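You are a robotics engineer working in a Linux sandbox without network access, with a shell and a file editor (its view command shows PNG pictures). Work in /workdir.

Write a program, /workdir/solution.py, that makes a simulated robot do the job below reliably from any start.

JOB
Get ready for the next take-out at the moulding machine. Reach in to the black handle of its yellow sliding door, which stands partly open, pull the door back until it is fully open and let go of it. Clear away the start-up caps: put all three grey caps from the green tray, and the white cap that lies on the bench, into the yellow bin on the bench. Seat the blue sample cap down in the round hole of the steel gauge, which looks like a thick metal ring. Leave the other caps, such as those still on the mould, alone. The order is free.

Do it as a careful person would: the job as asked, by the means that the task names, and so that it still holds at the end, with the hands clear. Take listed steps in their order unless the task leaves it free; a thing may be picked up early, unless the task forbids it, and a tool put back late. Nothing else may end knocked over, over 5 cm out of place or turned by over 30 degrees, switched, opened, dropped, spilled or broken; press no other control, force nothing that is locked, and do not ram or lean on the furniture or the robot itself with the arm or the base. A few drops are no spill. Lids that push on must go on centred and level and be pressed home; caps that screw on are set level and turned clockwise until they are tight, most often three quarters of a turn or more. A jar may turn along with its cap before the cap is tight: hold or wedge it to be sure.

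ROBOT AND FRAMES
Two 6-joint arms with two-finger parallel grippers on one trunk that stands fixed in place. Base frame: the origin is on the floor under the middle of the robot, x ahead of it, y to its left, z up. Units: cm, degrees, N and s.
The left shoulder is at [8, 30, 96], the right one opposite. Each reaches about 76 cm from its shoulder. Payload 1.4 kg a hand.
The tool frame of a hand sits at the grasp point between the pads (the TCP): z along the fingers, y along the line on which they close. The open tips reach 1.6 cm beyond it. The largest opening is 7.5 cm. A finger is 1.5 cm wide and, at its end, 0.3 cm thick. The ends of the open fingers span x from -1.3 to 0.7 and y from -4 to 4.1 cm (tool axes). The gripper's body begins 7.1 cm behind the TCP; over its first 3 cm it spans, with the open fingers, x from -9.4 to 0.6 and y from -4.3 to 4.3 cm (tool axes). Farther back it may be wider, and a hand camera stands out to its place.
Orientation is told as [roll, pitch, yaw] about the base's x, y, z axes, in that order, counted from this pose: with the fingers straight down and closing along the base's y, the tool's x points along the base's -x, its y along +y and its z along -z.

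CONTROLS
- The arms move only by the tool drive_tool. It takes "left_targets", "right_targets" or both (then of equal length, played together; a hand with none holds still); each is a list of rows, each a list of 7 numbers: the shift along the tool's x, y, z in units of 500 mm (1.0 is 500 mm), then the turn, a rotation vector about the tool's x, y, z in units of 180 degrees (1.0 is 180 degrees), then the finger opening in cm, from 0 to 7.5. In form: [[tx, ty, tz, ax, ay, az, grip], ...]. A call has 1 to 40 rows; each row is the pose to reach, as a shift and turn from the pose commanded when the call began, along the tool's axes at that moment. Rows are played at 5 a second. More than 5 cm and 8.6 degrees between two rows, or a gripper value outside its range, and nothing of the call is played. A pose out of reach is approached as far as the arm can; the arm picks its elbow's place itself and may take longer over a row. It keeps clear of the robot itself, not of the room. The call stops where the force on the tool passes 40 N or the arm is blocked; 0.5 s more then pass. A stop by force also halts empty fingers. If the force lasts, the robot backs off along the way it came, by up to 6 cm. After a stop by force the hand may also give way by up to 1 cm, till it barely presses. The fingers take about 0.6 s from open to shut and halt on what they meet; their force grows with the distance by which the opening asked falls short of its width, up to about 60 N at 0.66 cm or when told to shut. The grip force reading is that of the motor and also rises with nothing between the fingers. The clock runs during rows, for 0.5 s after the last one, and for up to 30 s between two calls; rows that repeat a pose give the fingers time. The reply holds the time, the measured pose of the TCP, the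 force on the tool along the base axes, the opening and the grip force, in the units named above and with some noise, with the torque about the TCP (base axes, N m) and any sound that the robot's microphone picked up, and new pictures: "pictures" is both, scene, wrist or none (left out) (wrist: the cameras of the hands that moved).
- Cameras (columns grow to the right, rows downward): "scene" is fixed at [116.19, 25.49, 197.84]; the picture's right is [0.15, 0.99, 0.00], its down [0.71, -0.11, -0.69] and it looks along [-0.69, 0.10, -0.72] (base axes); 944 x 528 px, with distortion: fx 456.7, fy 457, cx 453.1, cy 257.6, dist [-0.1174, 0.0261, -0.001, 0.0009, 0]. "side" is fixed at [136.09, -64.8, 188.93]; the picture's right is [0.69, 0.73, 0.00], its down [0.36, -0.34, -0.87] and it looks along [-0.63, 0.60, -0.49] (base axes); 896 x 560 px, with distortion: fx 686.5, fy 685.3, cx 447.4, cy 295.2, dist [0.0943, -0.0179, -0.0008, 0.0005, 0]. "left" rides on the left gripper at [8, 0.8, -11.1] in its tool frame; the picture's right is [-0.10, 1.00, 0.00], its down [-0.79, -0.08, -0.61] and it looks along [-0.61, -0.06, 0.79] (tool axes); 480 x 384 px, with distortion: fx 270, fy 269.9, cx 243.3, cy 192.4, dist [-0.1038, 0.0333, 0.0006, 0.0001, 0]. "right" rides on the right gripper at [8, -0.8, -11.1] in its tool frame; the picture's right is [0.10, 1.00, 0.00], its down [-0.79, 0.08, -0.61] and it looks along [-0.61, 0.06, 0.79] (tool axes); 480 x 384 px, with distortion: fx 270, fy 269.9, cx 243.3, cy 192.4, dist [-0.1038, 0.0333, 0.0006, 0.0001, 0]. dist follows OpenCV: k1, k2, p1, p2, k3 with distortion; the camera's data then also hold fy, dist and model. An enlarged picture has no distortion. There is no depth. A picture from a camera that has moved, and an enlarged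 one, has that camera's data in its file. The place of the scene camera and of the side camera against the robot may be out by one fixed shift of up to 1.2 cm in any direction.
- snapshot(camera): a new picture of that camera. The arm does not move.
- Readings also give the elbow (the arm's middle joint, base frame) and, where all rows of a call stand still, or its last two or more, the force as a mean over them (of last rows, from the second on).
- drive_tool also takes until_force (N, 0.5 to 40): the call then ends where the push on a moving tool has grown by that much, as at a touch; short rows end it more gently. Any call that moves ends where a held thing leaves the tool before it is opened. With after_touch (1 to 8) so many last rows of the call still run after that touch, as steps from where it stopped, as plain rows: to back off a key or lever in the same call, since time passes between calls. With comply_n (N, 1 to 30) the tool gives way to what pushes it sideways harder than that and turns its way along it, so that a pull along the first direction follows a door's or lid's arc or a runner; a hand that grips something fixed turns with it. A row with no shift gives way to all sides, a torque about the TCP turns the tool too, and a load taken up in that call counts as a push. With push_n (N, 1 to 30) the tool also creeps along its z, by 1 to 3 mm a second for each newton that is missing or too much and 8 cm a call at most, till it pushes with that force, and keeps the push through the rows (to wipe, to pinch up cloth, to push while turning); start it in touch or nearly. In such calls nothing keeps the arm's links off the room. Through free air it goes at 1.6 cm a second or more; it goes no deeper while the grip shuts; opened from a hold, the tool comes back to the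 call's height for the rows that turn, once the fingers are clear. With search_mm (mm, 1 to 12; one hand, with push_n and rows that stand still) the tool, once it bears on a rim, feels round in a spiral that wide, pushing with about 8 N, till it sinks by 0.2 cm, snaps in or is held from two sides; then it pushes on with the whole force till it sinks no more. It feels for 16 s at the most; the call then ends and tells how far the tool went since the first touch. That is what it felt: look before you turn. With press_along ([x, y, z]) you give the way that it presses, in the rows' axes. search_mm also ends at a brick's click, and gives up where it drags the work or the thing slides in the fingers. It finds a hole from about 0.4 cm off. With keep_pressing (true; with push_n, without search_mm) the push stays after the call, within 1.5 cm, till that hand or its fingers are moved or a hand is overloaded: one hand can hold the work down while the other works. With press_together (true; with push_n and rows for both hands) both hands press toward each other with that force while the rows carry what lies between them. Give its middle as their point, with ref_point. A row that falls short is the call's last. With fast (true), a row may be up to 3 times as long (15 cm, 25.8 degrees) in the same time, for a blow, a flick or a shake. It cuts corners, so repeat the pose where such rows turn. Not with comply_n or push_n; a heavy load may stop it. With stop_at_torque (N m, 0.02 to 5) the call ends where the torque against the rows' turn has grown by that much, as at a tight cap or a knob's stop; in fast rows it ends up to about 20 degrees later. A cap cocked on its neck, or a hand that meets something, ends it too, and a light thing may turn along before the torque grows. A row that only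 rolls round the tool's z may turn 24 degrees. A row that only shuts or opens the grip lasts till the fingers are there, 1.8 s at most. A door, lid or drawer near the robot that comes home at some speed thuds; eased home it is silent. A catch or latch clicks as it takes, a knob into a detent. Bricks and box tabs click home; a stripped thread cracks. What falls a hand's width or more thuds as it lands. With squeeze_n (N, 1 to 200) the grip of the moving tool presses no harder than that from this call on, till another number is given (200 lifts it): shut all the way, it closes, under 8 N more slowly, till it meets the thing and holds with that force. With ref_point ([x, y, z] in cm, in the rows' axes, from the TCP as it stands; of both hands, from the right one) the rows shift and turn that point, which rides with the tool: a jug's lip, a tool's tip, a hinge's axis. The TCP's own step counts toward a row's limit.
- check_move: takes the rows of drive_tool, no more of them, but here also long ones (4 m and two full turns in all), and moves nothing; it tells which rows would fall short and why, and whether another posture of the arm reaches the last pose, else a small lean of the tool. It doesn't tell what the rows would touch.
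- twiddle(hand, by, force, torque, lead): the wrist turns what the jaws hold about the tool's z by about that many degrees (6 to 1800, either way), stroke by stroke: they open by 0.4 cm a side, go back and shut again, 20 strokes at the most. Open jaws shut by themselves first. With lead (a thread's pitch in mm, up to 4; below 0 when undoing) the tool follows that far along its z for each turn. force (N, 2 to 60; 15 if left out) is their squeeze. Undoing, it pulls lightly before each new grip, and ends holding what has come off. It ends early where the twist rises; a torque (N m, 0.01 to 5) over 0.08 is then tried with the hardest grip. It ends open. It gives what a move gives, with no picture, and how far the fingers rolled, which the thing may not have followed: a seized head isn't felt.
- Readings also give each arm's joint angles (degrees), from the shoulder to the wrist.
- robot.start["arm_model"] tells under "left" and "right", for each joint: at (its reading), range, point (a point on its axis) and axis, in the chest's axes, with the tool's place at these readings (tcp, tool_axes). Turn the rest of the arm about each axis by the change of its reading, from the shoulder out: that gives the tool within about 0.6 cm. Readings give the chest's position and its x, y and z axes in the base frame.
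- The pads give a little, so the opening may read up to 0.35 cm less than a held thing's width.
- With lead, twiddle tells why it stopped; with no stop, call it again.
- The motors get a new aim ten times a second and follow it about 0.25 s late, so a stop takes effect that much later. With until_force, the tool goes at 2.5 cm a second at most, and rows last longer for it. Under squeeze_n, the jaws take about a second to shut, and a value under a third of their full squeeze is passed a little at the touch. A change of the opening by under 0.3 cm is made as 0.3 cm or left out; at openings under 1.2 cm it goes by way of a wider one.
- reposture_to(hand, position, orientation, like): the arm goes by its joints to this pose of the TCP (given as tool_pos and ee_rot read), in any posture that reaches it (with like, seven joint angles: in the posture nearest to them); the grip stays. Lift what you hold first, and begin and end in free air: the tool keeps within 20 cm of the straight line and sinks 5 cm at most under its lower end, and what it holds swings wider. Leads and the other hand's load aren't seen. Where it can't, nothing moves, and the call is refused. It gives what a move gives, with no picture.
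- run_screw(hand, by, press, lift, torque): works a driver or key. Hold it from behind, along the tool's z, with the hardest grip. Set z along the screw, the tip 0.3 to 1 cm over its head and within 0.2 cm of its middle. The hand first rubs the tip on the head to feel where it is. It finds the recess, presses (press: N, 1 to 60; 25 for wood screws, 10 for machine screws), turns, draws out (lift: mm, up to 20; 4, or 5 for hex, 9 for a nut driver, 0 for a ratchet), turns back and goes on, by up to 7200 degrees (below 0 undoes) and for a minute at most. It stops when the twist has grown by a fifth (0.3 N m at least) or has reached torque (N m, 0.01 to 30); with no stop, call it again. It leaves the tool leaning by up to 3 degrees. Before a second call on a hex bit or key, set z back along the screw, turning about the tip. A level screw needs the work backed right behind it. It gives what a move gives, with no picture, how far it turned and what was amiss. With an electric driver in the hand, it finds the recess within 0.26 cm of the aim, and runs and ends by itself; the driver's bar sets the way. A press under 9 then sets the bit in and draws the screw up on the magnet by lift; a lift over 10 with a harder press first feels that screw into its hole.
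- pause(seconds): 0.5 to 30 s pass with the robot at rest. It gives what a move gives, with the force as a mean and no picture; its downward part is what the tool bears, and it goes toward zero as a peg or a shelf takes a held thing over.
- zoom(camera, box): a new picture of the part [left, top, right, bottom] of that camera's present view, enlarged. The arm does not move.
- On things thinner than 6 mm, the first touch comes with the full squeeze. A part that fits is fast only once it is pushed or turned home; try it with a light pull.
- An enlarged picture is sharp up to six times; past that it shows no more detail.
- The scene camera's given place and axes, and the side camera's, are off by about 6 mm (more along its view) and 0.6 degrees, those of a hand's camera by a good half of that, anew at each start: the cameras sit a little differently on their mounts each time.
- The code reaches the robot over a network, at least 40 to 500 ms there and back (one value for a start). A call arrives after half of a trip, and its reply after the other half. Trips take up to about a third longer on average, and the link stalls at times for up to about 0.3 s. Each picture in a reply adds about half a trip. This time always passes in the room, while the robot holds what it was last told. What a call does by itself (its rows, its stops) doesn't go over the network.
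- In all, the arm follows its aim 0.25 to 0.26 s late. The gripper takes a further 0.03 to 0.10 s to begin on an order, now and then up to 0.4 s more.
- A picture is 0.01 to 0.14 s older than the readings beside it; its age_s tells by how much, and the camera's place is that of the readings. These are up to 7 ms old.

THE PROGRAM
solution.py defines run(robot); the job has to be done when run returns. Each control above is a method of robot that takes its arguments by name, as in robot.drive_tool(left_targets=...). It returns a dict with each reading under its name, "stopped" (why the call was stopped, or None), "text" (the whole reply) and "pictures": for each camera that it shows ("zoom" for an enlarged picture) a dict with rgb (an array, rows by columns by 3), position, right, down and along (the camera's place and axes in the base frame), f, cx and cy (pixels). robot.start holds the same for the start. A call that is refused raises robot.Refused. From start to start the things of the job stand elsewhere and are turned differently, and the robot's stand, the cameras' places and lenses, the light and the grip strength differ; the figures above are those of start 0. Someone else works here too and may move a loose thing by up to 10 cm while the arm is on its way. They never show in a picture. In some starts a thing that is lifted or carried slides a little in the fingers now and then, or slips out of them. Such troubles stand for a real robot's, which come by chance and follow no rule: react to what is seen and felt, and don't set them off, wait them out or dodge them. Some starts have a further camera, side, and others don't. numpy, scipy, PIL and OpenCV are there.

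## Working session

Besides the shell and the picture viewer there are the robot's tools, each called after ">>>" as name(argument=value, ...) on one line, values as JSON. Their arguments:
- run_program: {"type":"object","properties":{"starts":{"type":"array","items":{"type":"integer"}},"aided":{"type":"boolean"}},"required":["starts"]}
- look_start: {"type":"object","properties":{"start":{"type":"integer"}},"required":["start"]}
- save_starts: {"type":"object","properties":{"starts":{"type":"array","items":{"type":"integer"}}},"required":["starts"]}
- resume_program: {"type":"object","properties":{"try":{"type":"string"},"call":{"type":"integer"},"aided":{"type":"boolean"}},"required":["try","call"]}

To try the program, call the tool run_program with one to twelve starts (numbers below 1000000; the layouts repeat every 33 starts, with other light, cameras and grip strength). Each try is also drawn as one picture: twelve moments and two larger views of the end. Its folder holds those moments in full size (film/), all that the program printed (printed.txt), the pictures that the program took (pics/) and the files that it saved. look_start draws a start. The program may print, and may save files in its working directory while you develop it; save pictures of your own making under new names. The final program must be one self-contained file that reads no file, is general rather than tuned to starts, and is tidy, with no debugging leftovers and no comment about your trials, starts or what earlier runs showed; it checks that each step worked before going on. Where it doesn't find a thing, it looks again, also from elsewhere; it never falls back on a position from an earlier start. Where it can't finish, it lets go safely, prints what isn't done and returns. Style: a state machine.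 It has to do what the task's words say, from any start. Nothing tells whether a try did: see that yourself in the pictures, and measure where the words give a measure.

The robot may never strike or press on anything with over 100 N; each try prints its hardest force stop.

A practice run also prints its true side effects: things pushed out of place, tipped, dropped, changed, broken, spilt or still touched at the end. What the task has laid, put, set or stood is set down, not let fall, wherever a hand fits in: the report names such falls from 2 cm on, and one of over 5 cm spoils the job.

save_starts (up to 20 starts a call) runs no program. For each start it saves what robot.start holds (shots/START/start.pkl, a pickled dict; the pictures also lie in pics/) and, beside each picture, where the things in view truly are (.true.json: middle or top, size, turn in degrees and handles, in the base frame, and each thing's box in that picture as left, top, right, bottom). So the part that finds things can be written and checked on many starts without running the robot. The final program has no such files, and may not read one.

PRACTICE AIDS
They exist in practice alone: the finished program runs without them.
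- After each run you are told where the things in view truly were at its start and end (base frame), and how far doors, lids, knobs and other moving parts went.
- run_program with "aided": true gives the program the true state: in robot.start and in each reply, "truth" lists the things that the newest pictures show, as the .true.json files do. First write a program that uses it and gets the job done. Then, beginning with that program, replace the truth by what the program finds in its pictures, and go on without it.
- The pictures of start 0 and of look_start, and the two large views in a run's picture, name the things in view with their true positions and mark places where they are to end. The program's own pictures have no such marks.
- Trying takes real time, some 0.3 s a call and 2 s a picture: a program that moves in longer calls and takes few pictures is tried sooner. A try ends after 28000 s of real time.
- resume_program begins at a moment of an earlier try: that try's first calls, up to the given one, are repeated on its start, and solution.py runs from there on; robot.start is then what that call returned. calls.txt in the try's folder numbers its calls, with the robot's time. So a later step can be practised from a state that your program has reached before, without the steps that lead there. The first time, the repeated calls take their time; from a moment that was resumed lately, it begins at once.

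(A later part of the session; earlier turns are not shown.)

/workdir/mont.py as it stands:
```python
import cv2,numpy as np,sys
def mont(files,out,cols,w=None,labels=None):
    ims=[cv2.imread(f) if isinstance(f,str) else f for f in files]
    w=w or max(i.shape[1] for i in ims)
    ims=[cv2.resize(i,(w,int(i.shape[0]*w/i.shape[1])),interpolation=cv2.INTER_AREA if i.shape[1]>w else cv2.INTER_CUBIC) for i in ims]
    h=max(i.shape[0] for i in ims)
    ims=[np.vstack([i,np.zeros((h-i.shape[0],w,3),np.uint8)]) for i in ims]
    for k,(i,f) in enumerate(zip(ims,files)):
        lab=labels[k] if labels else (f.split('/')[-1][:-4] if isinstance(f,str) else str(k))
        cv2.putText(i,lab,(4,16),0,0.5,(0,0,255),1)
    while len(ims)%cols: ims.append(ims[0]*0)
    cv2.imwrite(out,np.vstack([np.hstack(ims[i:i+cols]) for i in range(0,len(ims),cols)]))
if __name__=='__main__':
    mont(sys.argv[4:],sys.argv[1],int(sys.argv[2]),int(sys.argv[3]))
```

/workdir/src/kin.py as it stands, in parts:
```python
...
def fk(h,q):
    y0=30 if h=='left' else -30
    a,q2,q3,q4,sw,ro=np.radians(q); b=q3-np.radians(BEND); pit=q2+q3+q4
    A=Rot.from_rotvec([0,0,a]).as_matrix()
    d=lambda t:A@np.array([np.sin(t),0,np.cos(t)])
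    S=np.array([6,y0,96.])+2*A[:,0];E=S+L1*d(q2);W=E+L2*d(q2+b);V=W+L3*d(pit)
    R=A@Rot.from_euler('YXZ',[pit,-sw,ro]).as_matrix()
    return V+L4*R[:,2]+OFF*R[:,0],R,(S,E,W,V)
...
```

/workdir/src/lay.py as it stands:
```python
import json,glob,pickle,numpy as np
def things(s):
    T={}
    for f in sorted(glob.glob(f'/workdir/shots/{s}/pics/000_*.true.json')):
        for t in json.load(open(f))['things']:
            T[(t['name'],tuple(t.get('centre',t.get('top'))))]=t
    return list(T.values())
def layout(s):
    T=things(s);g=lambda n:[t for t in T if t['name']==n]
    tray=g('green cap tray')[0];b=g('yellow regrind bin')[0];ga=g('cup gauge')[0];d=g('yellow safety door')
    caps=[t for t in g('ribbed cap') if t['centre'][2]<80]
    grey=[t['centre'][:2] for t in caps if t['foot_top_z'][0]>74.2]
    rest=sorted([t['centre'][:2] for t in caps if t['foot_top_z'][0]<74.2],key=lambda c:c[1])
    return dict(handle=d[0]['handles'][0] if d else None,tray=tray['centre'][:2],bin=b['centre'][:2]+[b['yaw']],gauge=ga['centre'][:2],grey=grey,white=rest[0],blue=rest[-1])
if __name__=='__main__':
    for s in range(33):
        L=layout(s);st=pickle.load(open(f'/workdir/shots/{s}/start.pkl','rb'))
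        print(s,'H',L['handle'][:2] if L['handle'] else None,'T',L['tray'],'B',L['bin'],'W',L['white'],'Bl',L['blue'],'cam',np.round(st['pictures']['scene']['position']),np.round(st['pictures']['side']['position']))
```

```bash
mkdir -p /workdir/parts; cd /workdir/parts; cat > 1_geometry.py <<'E'
"""Get the moulding machine ready for the next take-out.

The robot pulls the sliding door fully open, sets the start-up caps down in the
yellow bin and seats the blue sample cap in the gauge.  One Kalman filter holds
the places of the things together with the errors of the hands and cameras, and
every picture updates it.  Grasps and ways are searched against a model of the
arm, and a state machine (class Job) runs the steps and checks each of them.

Units: cm, N and s; joint angles and headings in degrees, other turns in radians.
Poses are 4 x 4 matrices, and most functions take whole stacks of them.
"""
from functools import lru_cache
from itertools import combinations

import cv2
import numpy as np
from scipy.spatial.transform import Rotation

SIDES = ("left", "right")
UP = np.array([0.0, 0.0, 1.0])
BENCH = 74.0                                # height of the bench top
WORK_AREA = (18.0, 95.0, -45.0, 75.0)       # x and y limits of where things are sought


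# ----------------------------------------------------------------------------- poses

def pose(position=(0, 0, 0), axes=np.eye(3)):
    position, axes = np.asarray(position, float), np.asarray(axes, float)
    T = np.zeros(np.broadcast_shapes(position.shape[:-1], axes.shape[:-2]) + (4, 4))
    T[..., :3, :3], T[..., :3, 3], T[..., 3, 3] = axes, position, 1
    return T


def place(T):
    return T[..., :3, 3]


def axes(T):
    return T[..., :3, :3]


def inverse(T):
    back = np.swapaxes(axes(T), -1, -2)
    return pose(-(back @ place(T)[..., None])[..., 0], back)


def carry(T, points):
    """Rows of points, taken from the frame T into its parent's frame."""
    return points @ np.swapaxes(axes(T), -1, -2) + place(T)[..., None, :]


def turn(vector):
    return Rotation.from_rotvec(vector).as_matrix()


def turn_between(A, B):
    """The rotation vector, in A's axes, that turns A into B."""
    return Rotation.from_matrix(np.swapaxes(axes(A), -1, -2) @ axes(B)).as_rotvec()


def spin(axis, degrees):
    """Rotation matrices about the x (0), y (1) or z (2) axis."""
    angle = np.radians(degrees)
    i, j = (axis + 1) % 3, (axis + 2) % 3
    R = np.zeros(np.shape(angle) + (3, 3))
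    R[..., axis, axis], R[..., i, i], R[..., j, j] = 1, np.cos(angle), np.cos(angle)
    R[..., j, i], R[..., i, j] = np.sin(angle), -np.sin(angle)
    return R


def shifted(T, by):
    return pose(place(T) + by, axes(T))


def between(A, B, shares):
    """Poses on the straight way from A to B."""
    shares = np.asarray(shares, float)[:, None]
    return pose(place(A) + shares * (place(B) - place(A)), axes(A) @ turn(shares * turn_between(A, B)))


def length(vectors):
    return np.linalg.norm(vectors, axis=-1)


def tilt(T):
    """How far a frame's z axis is from upright, in degrees."""
    return np.degrees(np.arccos(np.clip(T[..., 2, 2], -1, 1)))


# ----------------------------------------------------------------------------- the arm's build

FINGERS_DOWN = np.diag([-1.0, 1.0, -1.0])
SHOULDER = {"left": np.array([6.0, 30.0, 96.0]), "right": np.array([6.0, -30.0, 96.0])}
SHOULDER_OFFSET, UPPER_ARM, FOREARM, WRIST, HAND, HAND_OFFSET = 2.0, 26.40, 25.22, 7.40, 16.63, 4.40
FOREARM_BEND = 13.76
JOINT_LOW = np.array([-148.0, -88.0, 16.0, -86.0, -88.0, -118.0])
JOINT_HIGH = np.array([148.0, 118.0, 175.0, 86.0, 88.0, 118.0])
WIDEST = 7.5


def hand_axes(heading, lean):
    """Tool axes with a level closing line and the fingers leaning forward from straight down."""
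    return spin(2, heading) @ spin(1, -np.asarray(lean)) @ FINGERS_DOWN


def solve_arm(side, T):
    """Joint angles (base, shoulder, elbow, pitch, swing, roll) for tool poses; NaN out of reach."""
    wrist = place(T) - HAND * T[..., :3, 2] - HAND_OFFSET * T[..., :3, 0] - SHOULDER[side]
    base = np.degrees(np.arctan2(wrist[..., 1], wrist[..., 0]))
    R = spin(2, -base) @ axes(T)
    pitch = (np.degrees(np.arctan2(R[..., 0, 2], R[..., 2, 2])) + 70) % 360 - 70
    swing = np.degrees(np.arcsin(np.clip(R[..., 1, 2], -1, 1)))
    R = spin(1, -pitch) @ R
    roll = np.degrees(np.arctan2(-R[..., 0, 1], R[..., 0, 0]))
    out = length(wrist[..., :2]) - SHOULDER_OFFSET - WRIST * np.sin(np.radians(pitch))
    up = wrist[..., 2] - WRIST * np.cos(np.radians(pitch))
    cosine = (out ** 2 + up ** 2 - UPPER_ARM ** 2 - FOREARM ** 2) / (2 * UPPER_ARM * FOREARM)
    bend = np.arccos(np.where(np.abs(cosine) <= 1, cosine, np.nan))
    shoulder = np.degrees(np.arctan2(out, up) - np.arctan2(FOREARM * np.sin(bend), UPPER_ARM + FOREARM * np.cos(bend)))
    elbow = np.degrees(bend) + FOREARM_BEND
    return np.stack([base, shoulder, elbow, pitch - shoulder - elbow, swing, roll], -1)


def joint_room(q):
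    """Degrees left to the nearest joint limit; far below zero out of reach."""
    return np.nan_to_num(np.minimum(q - JOINT_LOW, JOINT_HIGH - q).min(-1), nan=-99.0)


def place_arm(side, q):
    """The tool pose, and the centres of balls that cover the links, for joint angles."""
    base, shoulder, elbow, pitch, swing, roll = np.moveaxis(q, -1, 0)
    plane = spin(2, base)

    def along(angle):
        return (plane @ spin(1, angle))[..., 2]

    root = SHOULDER[side] + SHOULDER_OFFSET * plane[..., 0]
    middle = root + UPPER_ARM * along(shoulder)
    knee = middle + 7.5 * along(shoulder + elbow - 55)
    wrist = middle + FOREARM * along(shoulder + elbow - FOREARM_BEND)
    hinge = wrist + WRIST * along(shoulder + elbow + pitch)
    R = plane @ spin(1, shoulder + elbow + pitch) @ spin(0, -swing) @ spin(2, roll)
    links = ((root, middle, 6), (knee, wrist, 6), (wrist, hinge, 2), (hinge, hinge + 6 * R[..., 2], 3))
    balls = [a + (b - a) * (k + 1) / n for a, b, n in links for k in range(n)] + [root, knee]
    balls.append(hinge - 4 * (plane @ spin(1, shoulder + elbow + pitch))[..., 0])
    return pose(hinge + HAND * R[..., 2] + HAND_OFFSET * R[..., 0], R), np.stack(balls, -2)


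LINK_RADIUS = np.array([4.5] * 13 + [4.0, 3.5, 3.5, 3.5] + [5.5, 4.5, 4.5])


def block(xs, ys, zs):
    return np.array([(x, y, z) for x in xs for y in ys for z in zs], float)


def hand_parts(gap, camera=False):
    """The gripper as convex pieces, each given by its corners in the tool frame."""
    g = gap / 2
    sections = [block((0.7, back), (g, g + thick), (z,)) for z, back, thick in
                ((1.6, -0.4, 0.25), (-1.0, -3.0, 0.67), (-3.2, -5.2, 1.56), (-4.8, -9.3, 2.25), (-6.0, -9.3, 2.9))]
    finger = [np.vstack(pair) for pair in zip(sections, sections[1:])]
    wide = max(g + 2.9, 4.6)
    parts = finger + [part * (1, -1, 1) for part in finger]
    parts += [block((0.7, -9.4), (-wide, wide), (-5.6, -7.0)), block((0.3, -9.4), (-4.6, 4.6), (-7.0, -8.3)),
              block((-1.5, -7.3), (-3.2, 3.2), (-8.3, -14.0))]
    if camera:
        parts += [block((7.0, 10.2), (-2.4, 2.4), (-10.3, -13.5)), block((-1.5, 7.0), (-1.3, 1.3), (-11.2, -12.6))]
    return parts


@lru_cache(maxsize=None)
def hand_points(gap):
    """Points spread over the gripper and its camera, for testing clearances."""
    points = np.vstack([part for part in hand_parts(gap, camera=True)] +
                       [np.linspace(a, b, int(length(b - a) / 0.4) + 2)
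                        for part in hand_parts(gap, camera=True) for a, b in combinations(part, 2)])
    cell = np.where(points[:, 2:] > -1.1, 0.5, np.where(points[:, 2:] > -6.1, 1.1, 1.8))
    return points[np.unique(np.c_[np.round(points / cell), cell], axis=0, return_index=True)[1]]


# ----------------------------------------------------------------------------- shapes of the things

RIM, FOOT, DARK = range(3)


class Edges:
    """Points on the visible edges of a shape, each with its direction, outward normal, band width and kind."""

    def __init__(self, rows):
        rows = np.vstack(rows)
        self.points, self.tangents, self.normals = rows[:, 0:3], rows[:, 3:6], rows[:, 6:9]
        self.widths, self.kinds = rows[:, 9], rows[:, 10].astype(int)


class Vessel(Edges):
    """An open vessel with upright walls, whose plan is a rounded rectangle or a circle."""

    def __init__(self, half, corner, wall, height, floor, count, lines):
        self.half, self.corner, self.wall, self.height, self.floor = np.array(half), corner, wall, height, floor
        self.round = corner == half[0]
        self.plan, self.outward = self.outline(count)
        super().__init__([np.c_[self.plan - inset * self.outward + z * UP, np.cross(UP, self.outward), self.outward,
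                                np.tile((width, kind), (count, 1))] for inset, z, width, kind in lines])

    def outline(self, count):
        normals = spin(2, np.arange(0.5, 361))[..., 0]
        points = np.sign(normals) * np.r_[self.half - self.corner, 0] + self.corner * normals
        way = np.r_[0, np.cumsum(length(np.diff(points, axis=0)))]
        at = (np.arange(count) + 0.5) * way[-1] / count
        return [np.stack([np.interp(at, way, column) for column in table.T], 1) for table in (points, normals)]

    def beyond(self, points):
        """How far points lie outside the outer wall, seen from above."""
        x = np.abs(points[..., 0]) - (self.half[0] - self.corner)
        y = np.abs(points[..., 1]) - (self.half[1] - self.corner)
        return np.hypot(np.maximum(x, 0), np.maximum(y, 0)) + np.minimum(np.maximum(x, y), 0) - self.corner

    def clearance(self, points, solid=False):
        """Distance of points from the wall (or the whole body, if solid); below zero inside."""
        aside, above = self.beyond(points), points[..., 2] - self.height
        if not solid:
            aside = np.abs(aside + self.wall / 2) - self.wall / 2
        return np.hypot(np.maximum(aside, 0), np.maximum(above, 0)) + np.minimum(np.maximum(aside, above), 0)


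CAP = Vessel((2.85, 2.85), 2.85, 0.2, 2.6, 0.15, 48, [(0.11, 2.6, 0.12, RIM), (0.03, 0.05, 0, FOOT)])
GAUGE = Vessel((4.6, 4.6), 4.6, 1.7, 2.0, 0.4, 56, [(0.06, 1.97, 0, RIM), (1.62, 1.97, 0, RIM), (0, 0.05, 0, FOOT)])
TRAY = Vessel((14.73, 10.76), 1.39, 0.6, 3.5, 0.4, 120, [(0.3, 3.5, 0.6, RIM)])
BIN = Vessel((10.18, 8.21), 1.35, 0.6, 10.0, 0.4, 96, [(0.3, 10.0, 0.6, RIM), (0.2, 0.1, 0, FOOT)])
CAP_POINTS = np.vstack([CAP.plan[::3], CAP.plan[::3] + CAP.height * UP, CAP.plan[::6] / 2])


def finger_edges(gap):
    """The outlines of the two fingers as the hand's camera sees them."""
    g, rows = gap / 2, []
    depths = np.linspace(1.3, -4.6, 14)
    thickness = np.interp(-depths, (-1.5, -0.5, 1.0, 2.5, 4.0, 5.0), (0.235, 0.424, 0.669, 1.26, 1.9, 2.3))
    lines = [(np.c_[np.full(14, 0.7), g + thickness, depths], (0, 1, 0)),
             (np.linspace((-0.6, g - 0.063, 1.3), (-5.0, g + 0.261, -3.1), 14), (0, -1, 0)),
             (np.linspace((0.7, g + 0.12, 1.5), (0.7, g + 0.18, 1.5), 3), (0, 0, 1))]
    for points, normal in lines:
        tangents = np.gradient(points, axis=0)
        row = np.c_[points, tangents / length(tangents)[:, None], np.tile((*normal, 0, DARK), (len(points), 1))]
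        rows += [row, row * ((1, -1, 1) * 3 + (1, 1))]
    return Edges(rows)
E
cat > 2_vision.py <<'E'


# ----------------------------------------------------------------------------- the filter

class Belief:
    """Small corrections to all frames, with their joint covariance."""

    def __init__(self):
        self.mean, self.cov = np.zeros(0), np.zeros((0, 0))

    def grow(self):
        self.mean, self.cov = np.pad(self.mean, (0, 6)), np.pad(self.cov, (0, 6))
        return np.arange(len(self.mean) - 6, len(self.mean))


class Frame:
    """A pose in its parent's frame: a nominal one, and a shift and turn that the filter estimates."""

    def __init__(self, belief, nominal, shift=0.0, degrees=0.0, parent=None):
        self.belief, self.slot = belief, belief.grow()
        self.reset(nominal, shift, degrees, parent)

    def reset(self, nominal, shift=0.0, degrees=0.0, parent=None):
        self.nominal, self.parent = nominal, parent
        self.belief.mean[self.slot] = self.belief.cov[self.slot] = self.belief.cov[:, self.slot] = 0
        self.loosen(shift, degrees)

    def loosen(self, shift=0.0, degrees=0.0):
        self.belief.cov[self.slot, self.slot] += np.r_[shift * np.ones(3), np.radians(degrees) * np.ones(3)] ** 2

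    def correction(self):
        values = self.belief.mean[self.slot]
        return pose(values[:3], cv2.Rodrigues(values[3:])[0])

    @property
    def pose(self):
        own = self.nominal @ self.correction()
        return self.parent.pose @ own if self.parent else own

    def slots(self):
        return np.r_[self.slot, self.parent.slots()] if self.parent else self.slot


class Thing(Frame):
    """Something with a shape; its frame lies in the middle of its underside."""

    def __init__(self, belief, kind, shape, *args, **kwargs):
        super().__init__(belief, *args, **kwargs)
        self.kind, self.shape = kind, shape
        self.lost = False       # a camera should have seen it at its place, and did not
        self.seen = False       # the newest picture showed it

    @property
    def place(self):
        return place(self.pose)

    def holds(self, point, margin=0.0):
        """Whether a point lies within the outer wall, seen from above."""
        return self.shape.beyond(carry(inverse(self.pose), np.atleast_2d(point)))[0] < margin


# ----------------------------------------------------------------------------- pictures

def camera_pose(picture):
    return pose(picture["position"], Rotation.from_matrix(
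        np.c_[picture["right"], picture["down"], picture["along"]]).as_matrix())


def sample(image, pixels):
    """Values of an image at pixel places of any array shape; zero outside."""
    grid = pixels.astype(np.float32).reshape(-1, pixels.shape[-2], 2)
    return cv2.remap(image, grid, None, cv2.INTER_LINEAR).reshape(pixels.shape[:-1] + image.shape[2:])


def ramp(value, low, high):
    return np.clip((value - low) / (high - low), 0, 1)


def tint(rgb, colour):
    """How clearly pixels have a colour, from 0 to 1."""
    red, green, blue = np.moveaxis(np.log(rgb + 8), -1, 0)
    if colour == "yellow":
        return ramp(green - blue, 0.3, 0.6) * ramp(red - green, -0.2, -0.05)
    if colour == "green":
        return ramp(green - red, 0.2, 0.45) * ramp(green - blue, 0.0, 0.15)
    return ramp(blue - red, 0.4, 0.7) * ramp(blue - green, 0.15, 0.35)


class View:
    """A picture with its camera, and a mask of the parts that the robot does not hide."""

    def __init__(self, picture, camera):
        self.camera = camera
        self.focal = np.array([picture["f"], picture.get("fy", picture["f"])], float)
        self.centre = np.array([picture["cx"], picture["cy"]], float)
        self.lens = np.array(picture.get("dist", np.zeros(5)), float)
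        self.image = cv2.GaussianBlur(np.asarray(picture["rgb"], np.float32), (0, 0), 0.8)
        self.free = np.ones(self.image.shape[:2], np.float32)

    def project(self, points):
        """Pixel places of points in the base frame; far outside for points behind the camera."""
        local = carry(inverse(self.camera.pose), points)
        depth = np.maximum(local[..., 2], 0.05)
        x, y = local[..., 0] / depth, local[..., 1] / depth
        k1, k2, p1, p2, _ = self.lens
        r2 = np.minimum(x * x + y * y, 2.5)
        gain = 1 + r2 * (k1 + r2 * k2)
        bent = np.stack([x * gain + p1 * 2 * np.clip(x * y, -2, 2) + p2 * (r2 + 2 * np.minimum(x * x, 2.5)),
                         y * gain + p2 * 2 * np.clip(x * y, -2, 2) + p1 * (r2 + 2 * np.minimum(y * y, 2.5))], -1)
        return np.clip(bent * self.focal + self.centre, -9000, 9000)

    def scale(self, point):
        """Pixels to the centimetre at a point."""
        return self.focal[0] / length(point - place(self.camera.pose))

    def shows(self, points):
        return sample(self.free, self.project(points)) > 0.99

    def hide(self, corners, margin):
        """Mask a convex piece, widened by a margin in cm."""
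        if (carry(inverse(self.camera.pose), corners)[:, 2] > 0.5).all():
            hull = cv2.convexHull(np.round(self.project(corners)).astype(np.int32))
            cv2.fillConvexPoly(self.free, hull, 0)
            cv2.polylines(self.free, [hull], True, 0, int(2 * margin * self.scale(corners.mean(0))) + 1)

    def from_above(self, height, area, cell):
        """The picture and its mask, laid out on a level plane: rows along x, columns along y."""
        x, y = np.meshgrid(np.arange(area[0], area[1], cell), np.arange(area[2], area[3], cell), indexing="ij")
        pixels = self.project(np.stack([x, y, np.full_like(x, height)], -1))
        return sample(self.image, pixels), (sample(self.free, pixels) > 0.99).astype(np.float32)


# ----------------------------------------------------------------------------- finding things

CELL = 0.25


class Plan:
    """The directions of a picture's edges and its colours, as if all lay on one level plane."""

    def __init__(self, view, height, area):
        image, free = view.from_above(height, area, CELL / 2)
        free = cv2.erode(free, np.ones((3, 3), np.uint8))
        soft = cv2.GaussianBlur(np.sqrt(image), (0, 0), 0.7)
        gx, gy = cv2.Sobel(soft, -1, 0, 1, scale=1 / 8), cv2.Sobel(soft, -1, 1, 0, scale=1 / 8)
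        inner = cv2.erode(free, np.ones((5, 5), np.uint8))[..., None]
        tensor = np.stack([(gx * gx - gy * gy).sum(-1), (2 * gx * gy).sum(-1), (gx * gx + gy * gy).sum(-1)], -1)
        tensor = cv2.GaussianBlur(tensor * inner, (0, 0), 1.2)[::2, ::2]
        self.grain = tensor[..., :2] / (tensor[..., 2:] + 0.02)
        self.image, self.free, self.corner = image[::2, ::2], inner[::2, ::2, 0], np.array([area[0], area[2]])

    def total(self, layer, points, weights):
        """For each cell, the weighted mean of a layer over points set off from it."""
        cells = points[:, :2] / CELL
        reach = int(np.abs(cells).max()) + 2
        kernel, whole = np.zeros((2 * reach + 1,) * 2, np.float32), np.floor(cells).astype(int)
        for step in ((0, 0), (0, 1), (1, 0), (1, 1)):
            share = (1 - np.abs(cells - whole - step)).prod(1)
            np.add.at(kernel, tuple((whole + step + reach).T), weights * share / len(points))
        return cv2.filter2D(np.ascontiguousarray(layer, np.float32), -1, kernel, borderType=cv2.BORDER_CONSTANT)

    def outline(self, points, normals):
        """For each cell, how well the edges round it follow an outline; one at best."""
        double = 2 * np.arctan2(normals[:, 1], normals[:, 0])
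        fit = self.total(self.grain[..., 0], points, np.cos(double)) + self.total(self.grain[..., 1], points, np.sin(double))
        return fit / np.maximum(self.total(self.free, points, 1.0), 0.65)

    def ring(self, radius):
        normals = spin(2, np.arange(0, 360, 3.0))[..., 0]
        return self.outline(radius * normals, normals)

    def peaks(self, score, least, spacing):
        """Scores and places (x, y) of the best cells, best first."""
        score, found = score.copy(), []
        while score.max() > least and len(found) < 10:
            i, j = np.unravel_index(score.argmax(), score.shape)
            found.append((score[i, j], self.corner + CELL * np.array([i, j])))
            cv2.circle(score, (int(j), int(i)), int(spacing / CELL), -1, -1)
        return found


def find_box(view, shape, colour, area):
    """The score and pose of the tray or the bin, by the colour and edges of its rim; None if not seen."""
    image, free = view.from_above(BENCH + shape.height, area, 1.0)
    patch = cv2.blur(tint(image, colour) * free * ramp(image.max(-1), 30, 70), (15, 15))
    if patch.max() < 0.25:
        return None
    best = (0.0, None)
    for _ in range(2):
        i, j = np.unravel_index(patch.argmax(), patch.shape)
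        cv2.circle(patch, (int(j), int(i)), 25, 0, -1)
        x, y = area[0] + i, area[2] + j
        plan = Plan(view, BENCH + shape.height, (x - 32, x + 32, y - 32, y + 32))
        coloured, rim = tint(plan.image, colour) * plan.free, shape.plan - shape.wall / 2 * shape.outward
        for heading in np.arange(0, 180, 3.0):
            R = spin(2, heading)
            seen = np.maximum(plan.total(plan.free, rim @ R.T, 1.0), 0.5)
            score = plan.outline(rim @ R.T, shape.outward @ R.T) * (plan.total(coloured, rim @ R.T, 1.0) / seen) ** 2
            if score.max() > best[0]:
                best = (score.max(), pose((*plan.peaks(score, 0, 99)[0][1], BENCH), R))
        if best[0] > 0.55 or patch.max() < 0.25:
            break
    return best if best[0] > 0.3 else None


def find_rounds(view, area):
    """Candidates for the gauge and for caps: lists of scores and places (x, y)."""
    top, face, foot = (Plan(view, BENCH + z, area) for z in (CAP.height + 0.2, GAUGE.height, 0.25))
    gauges = (face.ring(4.55) + face.ring(2.98)) * 0.42 + foot.ring(4.6) * 0.16
    caps = top.ring(2.75) * 0.75 + foot.ring(2.78) * 0.25
    return face.peaks(gauges, 0.3, 6.0), top.peaks(caps, 0.3, 4.8)


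def cap_colour(view, T):
    """Blue or plain for a cap at this pose, with its brightness; None if that spot has another colour."""
    points = carry(T, np.vstack([CAP.plan[::2] * share for share in (0.25, 0.55, 0.8)]) + CAP.height * UP)
    rgb = sample(view.image, view.project(points))[view.shows(points)]
    if len(rgb) < 15 or tint(rgb, "green").mean() > 0.6 or tint(rgb, "yellow").mean() > 0.6:
        return None, 0.0
    return "blue" if tint(rgb, "blue").mean() > 0.4 else "plain", float(np.median(rgb.max(1)))


# ----------------------------------------------------------------------------- fitting edges

def visible_edges(view, thing, others):
    """Which edge points of a thing the view can show."""
    shape, eye = thing.shape, place(view.camera.pose)
    sight = carry(inverse(thing.pose), eye[None]) - shape.points
    facing = (sight * shape.normals).sum(1) / length(sight[:, :2])
    points = carry(thing.pose, shape.points)
    ok = ((shape.kinds != FOOT) | (facing > 0.25)) & view.shows(points)
    for other in others:
        if other is not thing and ok.any():
            start, end = carry(inverse(other.pose), points), carry(inverse(other.pose), eye[None])
            rise = np.maximum(end[:, 2] - start[:, 2], 0.1)
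            under, over = (np.clip((z - start[:, 2]) / rise, 0, 1) for z in (0, other.shape.height))
            beyond = other.shape.beyond(start + np.linspace(under, over, 8)[..., None] * (end - start))
            ok &= ~((beyond.min(0) < 0.2) & (beyond.max(0) > -other.shape.wall - 0.2) & (over > 0.004))
            if under.max() > 0:
                ok &= ~((beyond[0] < 0) & (under > 0))
    return ok


def edge_normals(view, thing, chosen):
    """Pixel places of edge points, their outward normals in the picture, and half their band widths."""
    shape, T = thing.shape, thing.pose
    points = shape.points[chosen]
    pixels = view.project(carry(T, points))
    along = view.project(carry(T, points + 0.05 * shape.tangents[chosen])) - pixels
    outward = view.project(carry(T, points + 0.05 * shape.normals[chosen])) - pixels
    normals = along[:, ::-1] * (1, -1) / (length(along)[:, None] + 1e-9)
    across = (outward * normals).sum(1)
    widths = shape.widths[chosen]
    return pixels, normals * np.where(across < 0, -1, 1)[:, None], np.where(
        widths > 0, np.maximum(np.abs(across) * widths * 10, 0.9), 0)


def match_edges(view, thing, chosen, reach):
    """Seek each edge point along its normal: the places found, the normals, and weights from 0 to 1."""
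    pixels, normals, half = edge_normals(view, thing, chosen)
    offsets = np.linspace(-reach, reach, 25)
    sideways = normals[:, ::-1] * (1, -1)

    def colours(at):
        spots = pixels[:, None] + at[..., None] * normals[:, None]
        return sum(sample(view.image, spots + k * sideways[:, None]) for k in (-1.5, 0, 1.5)) / 3

    def contrast(at):
        outer, inner = colours(at + 0.7), colours(at - 0.7)
        if thing.shape.kinds[0] == DARK:
            return 60 * np.maximum(np.log((outer.max(-1) + 10) / (inner.max(-1) + 10)), 0) * ramp(inner.max(-1), 150, 90)
        return length(outer - inner)

    strength = ((np.sqrt(contrast(offsets - half[:, None]) + 2) + np.sqrt(contrast(offsets + half[:, None]) + 2)) / 2) ** 2 - 2
    strength *= sample(view.free, pixels[:, None] + offsets[:, None] * normals[:, None]) > 0.99
    best = np.argmax(strength * np.exp(-(offsets / reach) ** 2), 1)
    inner = np.clip(best, 1, len(offsets) - 2)
    before, peak, after = (strength[np.arange(len(best)), inner + k] for k in (-1, 0, 1))
    fraction = np.clip((before - after) / (2 * np.minimum(before + after - 2 * peak, -1e-3)), -1, 1)
    found = offsets[inner] + fraction * (offsets[1] - offsets[0])
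    return pixels + found[:, None] * normals, normals, np.maximum(peak, 0) / (peak + 8) * (best == inner)


class Fit:
    """One update of the belief from one picture.  It changes the mean; keep() or undo() ends it."""

    def __init__(self, view, things, others=()):
        self.view, self.things, self.others, self.belief = view, things, others, view.camera.belief
        self.prior = self.belief.mean.copy()
        slots = np.unique(np.concatenate([frame.slots() for frame in (view.camera, *things)]))
        self.slots = slots[self.belief.cov[slots, slots] > 0]
        self.information = np.zeros((len(self.slots),) * 2)
        self.quality, self.share = {thing: 0.0 for thing in things}, {thing: 0.0 for thing in things}

    def solve(self, chosen, targets, normals, weights, reach):
        """Move the mean so that the chosen edge points meet their targets; gives the misses left."""
        mean, slots = self.belief.mean, self.slots

        def misses():
            points = np.vstack([carry(thing.pose, thing.shape.points[ok]) for thing, ok in chosen.items()])
            return ((self.view.project(points) - targets) * normals).sum(1)

        miss, slope = misses(), np.zeros((len(targets), len(slots)))
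        for column, slot in enumerate(slots):
            mean[slot] += 1e-4
            slope[:, column] = (misses() - miss) / 1e-4
            mean[slot] -= 1e-4
        at_prior, left = miss - slope @ (mean - self.prior)[slots], miss
        for share in (1.0, 0.6, 0.35, 0.25):
            trust = weights / (1 + (left / max(share * reach, 0.6)) ** 2) ** 2
            self.information = slope.T @ (trust[:, None] * slope)
            self.pull = -np.linalg.solve(np.eye(len(slots)) + self.information @ self.belief.cov[np.ix_(slots, slots)],
                                         slope.T @ (trust * at_prior))
            change = self.belief.cov[:, slots] @ self.pull
            left = at_prior + slope @ change[slots]
        mean[:] = self.prior + change
        return left

    def surprise(self):
        """How unlikely the change was beforehand, as a squared number of standard deviations."""
        return float(self.pull @ (self.belief.mean - self.prior)[self.slots])

    def seed(self, sightings):
        """Start from rough poses at which things were found in this picture."""
        chosen, targets, normals = {}, [], []
        for thing, T in sightings.items():
            points = carry(T, thing.shape.points)
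            chosen[thing] = (thing.shape.kinds == RIM) & self.view.shows(points)
            targets.append(self.view.project(points[chosen[thing]]))
            along = self.view.project(points + 0.05 * thing.shape.tangents @ axes(T).T)[chosen[thing]] - targets[-1]
            normals.append(along[:, ::-1] * (1, -1) / (length(along)[:, None] + 1e-9))
        weights = np.concatenate([np.full(ok.sum(), (0.8 / self.view.scale(thing.place)) ** 2) for thing, ok in chosen.items()])
        for _ in range(3):
            self.solve(chosen, np.vstack(targets), np.vstack(normals), weights, 999)
        return self

    def refine(self, reaches):
        """Follow the edges in the picture, seeking them over fewer and fewer pixels."""
        for reach in reaches:
            chosen = {thing: ok for thing in self.things if (ok := visible_edges(self.view, thing, self.others)).sum() > 5}
            if not chosen:
                break
            targets, normals, weights = map(np.concatenate, zip(*(
                match_edges(self.view, thing, ok, reach) for thing, ok in chosen.items())))
            main = np.concatenate([thing.shape.kinds[ok] != FOOT for thing, ok in chosen.items()])
            left = self.solve(chosen, targets, normals, weights * np.where(main, 0.6, 0.2), reach)
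            owner = np.concatenate([np.full(ok.sum(), k) for k, ok in enumerate(chosen.values())])
            for k, thing in enumerate(chosen):
                own = main & (owner == k)
                self.share[thing] = own.sum() / (thing.shape.kinds != FOOT).sum()
                self.quality[thing] = (weights / (1 + left ** 2))[own].sum() / max(own.sum(), 1)
        return self

    def keep(self):
        cov, slots = self.belief.cov, self.slots
        gain = np.linalg.solve(np.eye(len(slots)) + self.information @ cov[np.ix_(slots, slots)], self.information)
        cov -= cov[:, slots] @ gain @ cov[slots]
        cov[:] = (cov + cov.T) / 2

    def undo(self):
        self.belief.mean[:len(self.prior)] = self.prior
E
cd /workdir; cat > build.py <<'E'
import glob,sys
open('/workdir/src/main.py','w').write(''.join(open(f).read() for f in sorted(glob.glob('/workdir/parts/*.py'))))
E
python3 build.py; cat > t.py <<'E'
import sys,pickle,time; sys.path.insert(0,'src')
from main import *
from lay import layout
import kin
np.set_printoptions(precision=2,suppress=True,linewidth=170,sign=' ')
print(len(hand_points(7.5)),len(hand_points(3.0)))
q=np.array([[10,30,80,20,15,-30.],[40,-20,120,-20,-35,60]])
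T,b=place_arm('left',q);print(solve_arm('left',T),place(T),kin.fk('left',q[0])[0],b.shape,LINK_RADIUS.shape)
ims=[]
for s,cam in((0,'side'),(5,'scene'),(0,'left'),(3,'scene')):
    st=pickle.load(open(f'shots/{s}/start.pkl','rb'));B=Belief();pic=st['pictures'][cam]
    v=View(pic,Frame(B,camera_pose(pic)));im=np.ascontiguousarray(pic['rgb'][...,::-1])
    for h in SIDES:
        p,R=kin.pose(st,h);T=pose(p,R)
        for part in hand_parts(7.5,cam!=h): v.hide(carry(T,part),0.1)
        if cam!=h:
            for c,r in zip(place_arm(h,solve_arm(h,T))[1],LINK_RADIUS):
                if cam not in SIDES: cv2.circle(im,tuple(v.project(c[None])[0].astype(int).tolist()),int(r*v.scale(c)),(0,0,255),1)
    im[cv2.morphologyEx(v.free,cv2.MORPH_GRADIENT,np.ones((2,2)))>0]=(0,255,255)
    if cam not in SIDES:
        u=v.project(np.array([[28,0,100.]]))[0].astype(int);im=im[max(u[1]-170,0):u[1]+170,max(u[0]-230,0):u[0]+230]
    ims.append(im)
from mont import mont
mont(ims,'v/a.png',2,700)
E
python3 t.py
```

```text
584 568
[[ 10.  30.  80.  20.  15. -30.]
 [ 40. -20. 120. -20. -35.  60.]] [[  61.     41.91   97.75]
 [  41.82   51.68  124.33]] [ 61.    41.91  97.75] (2, 20, 3) (20,)
```

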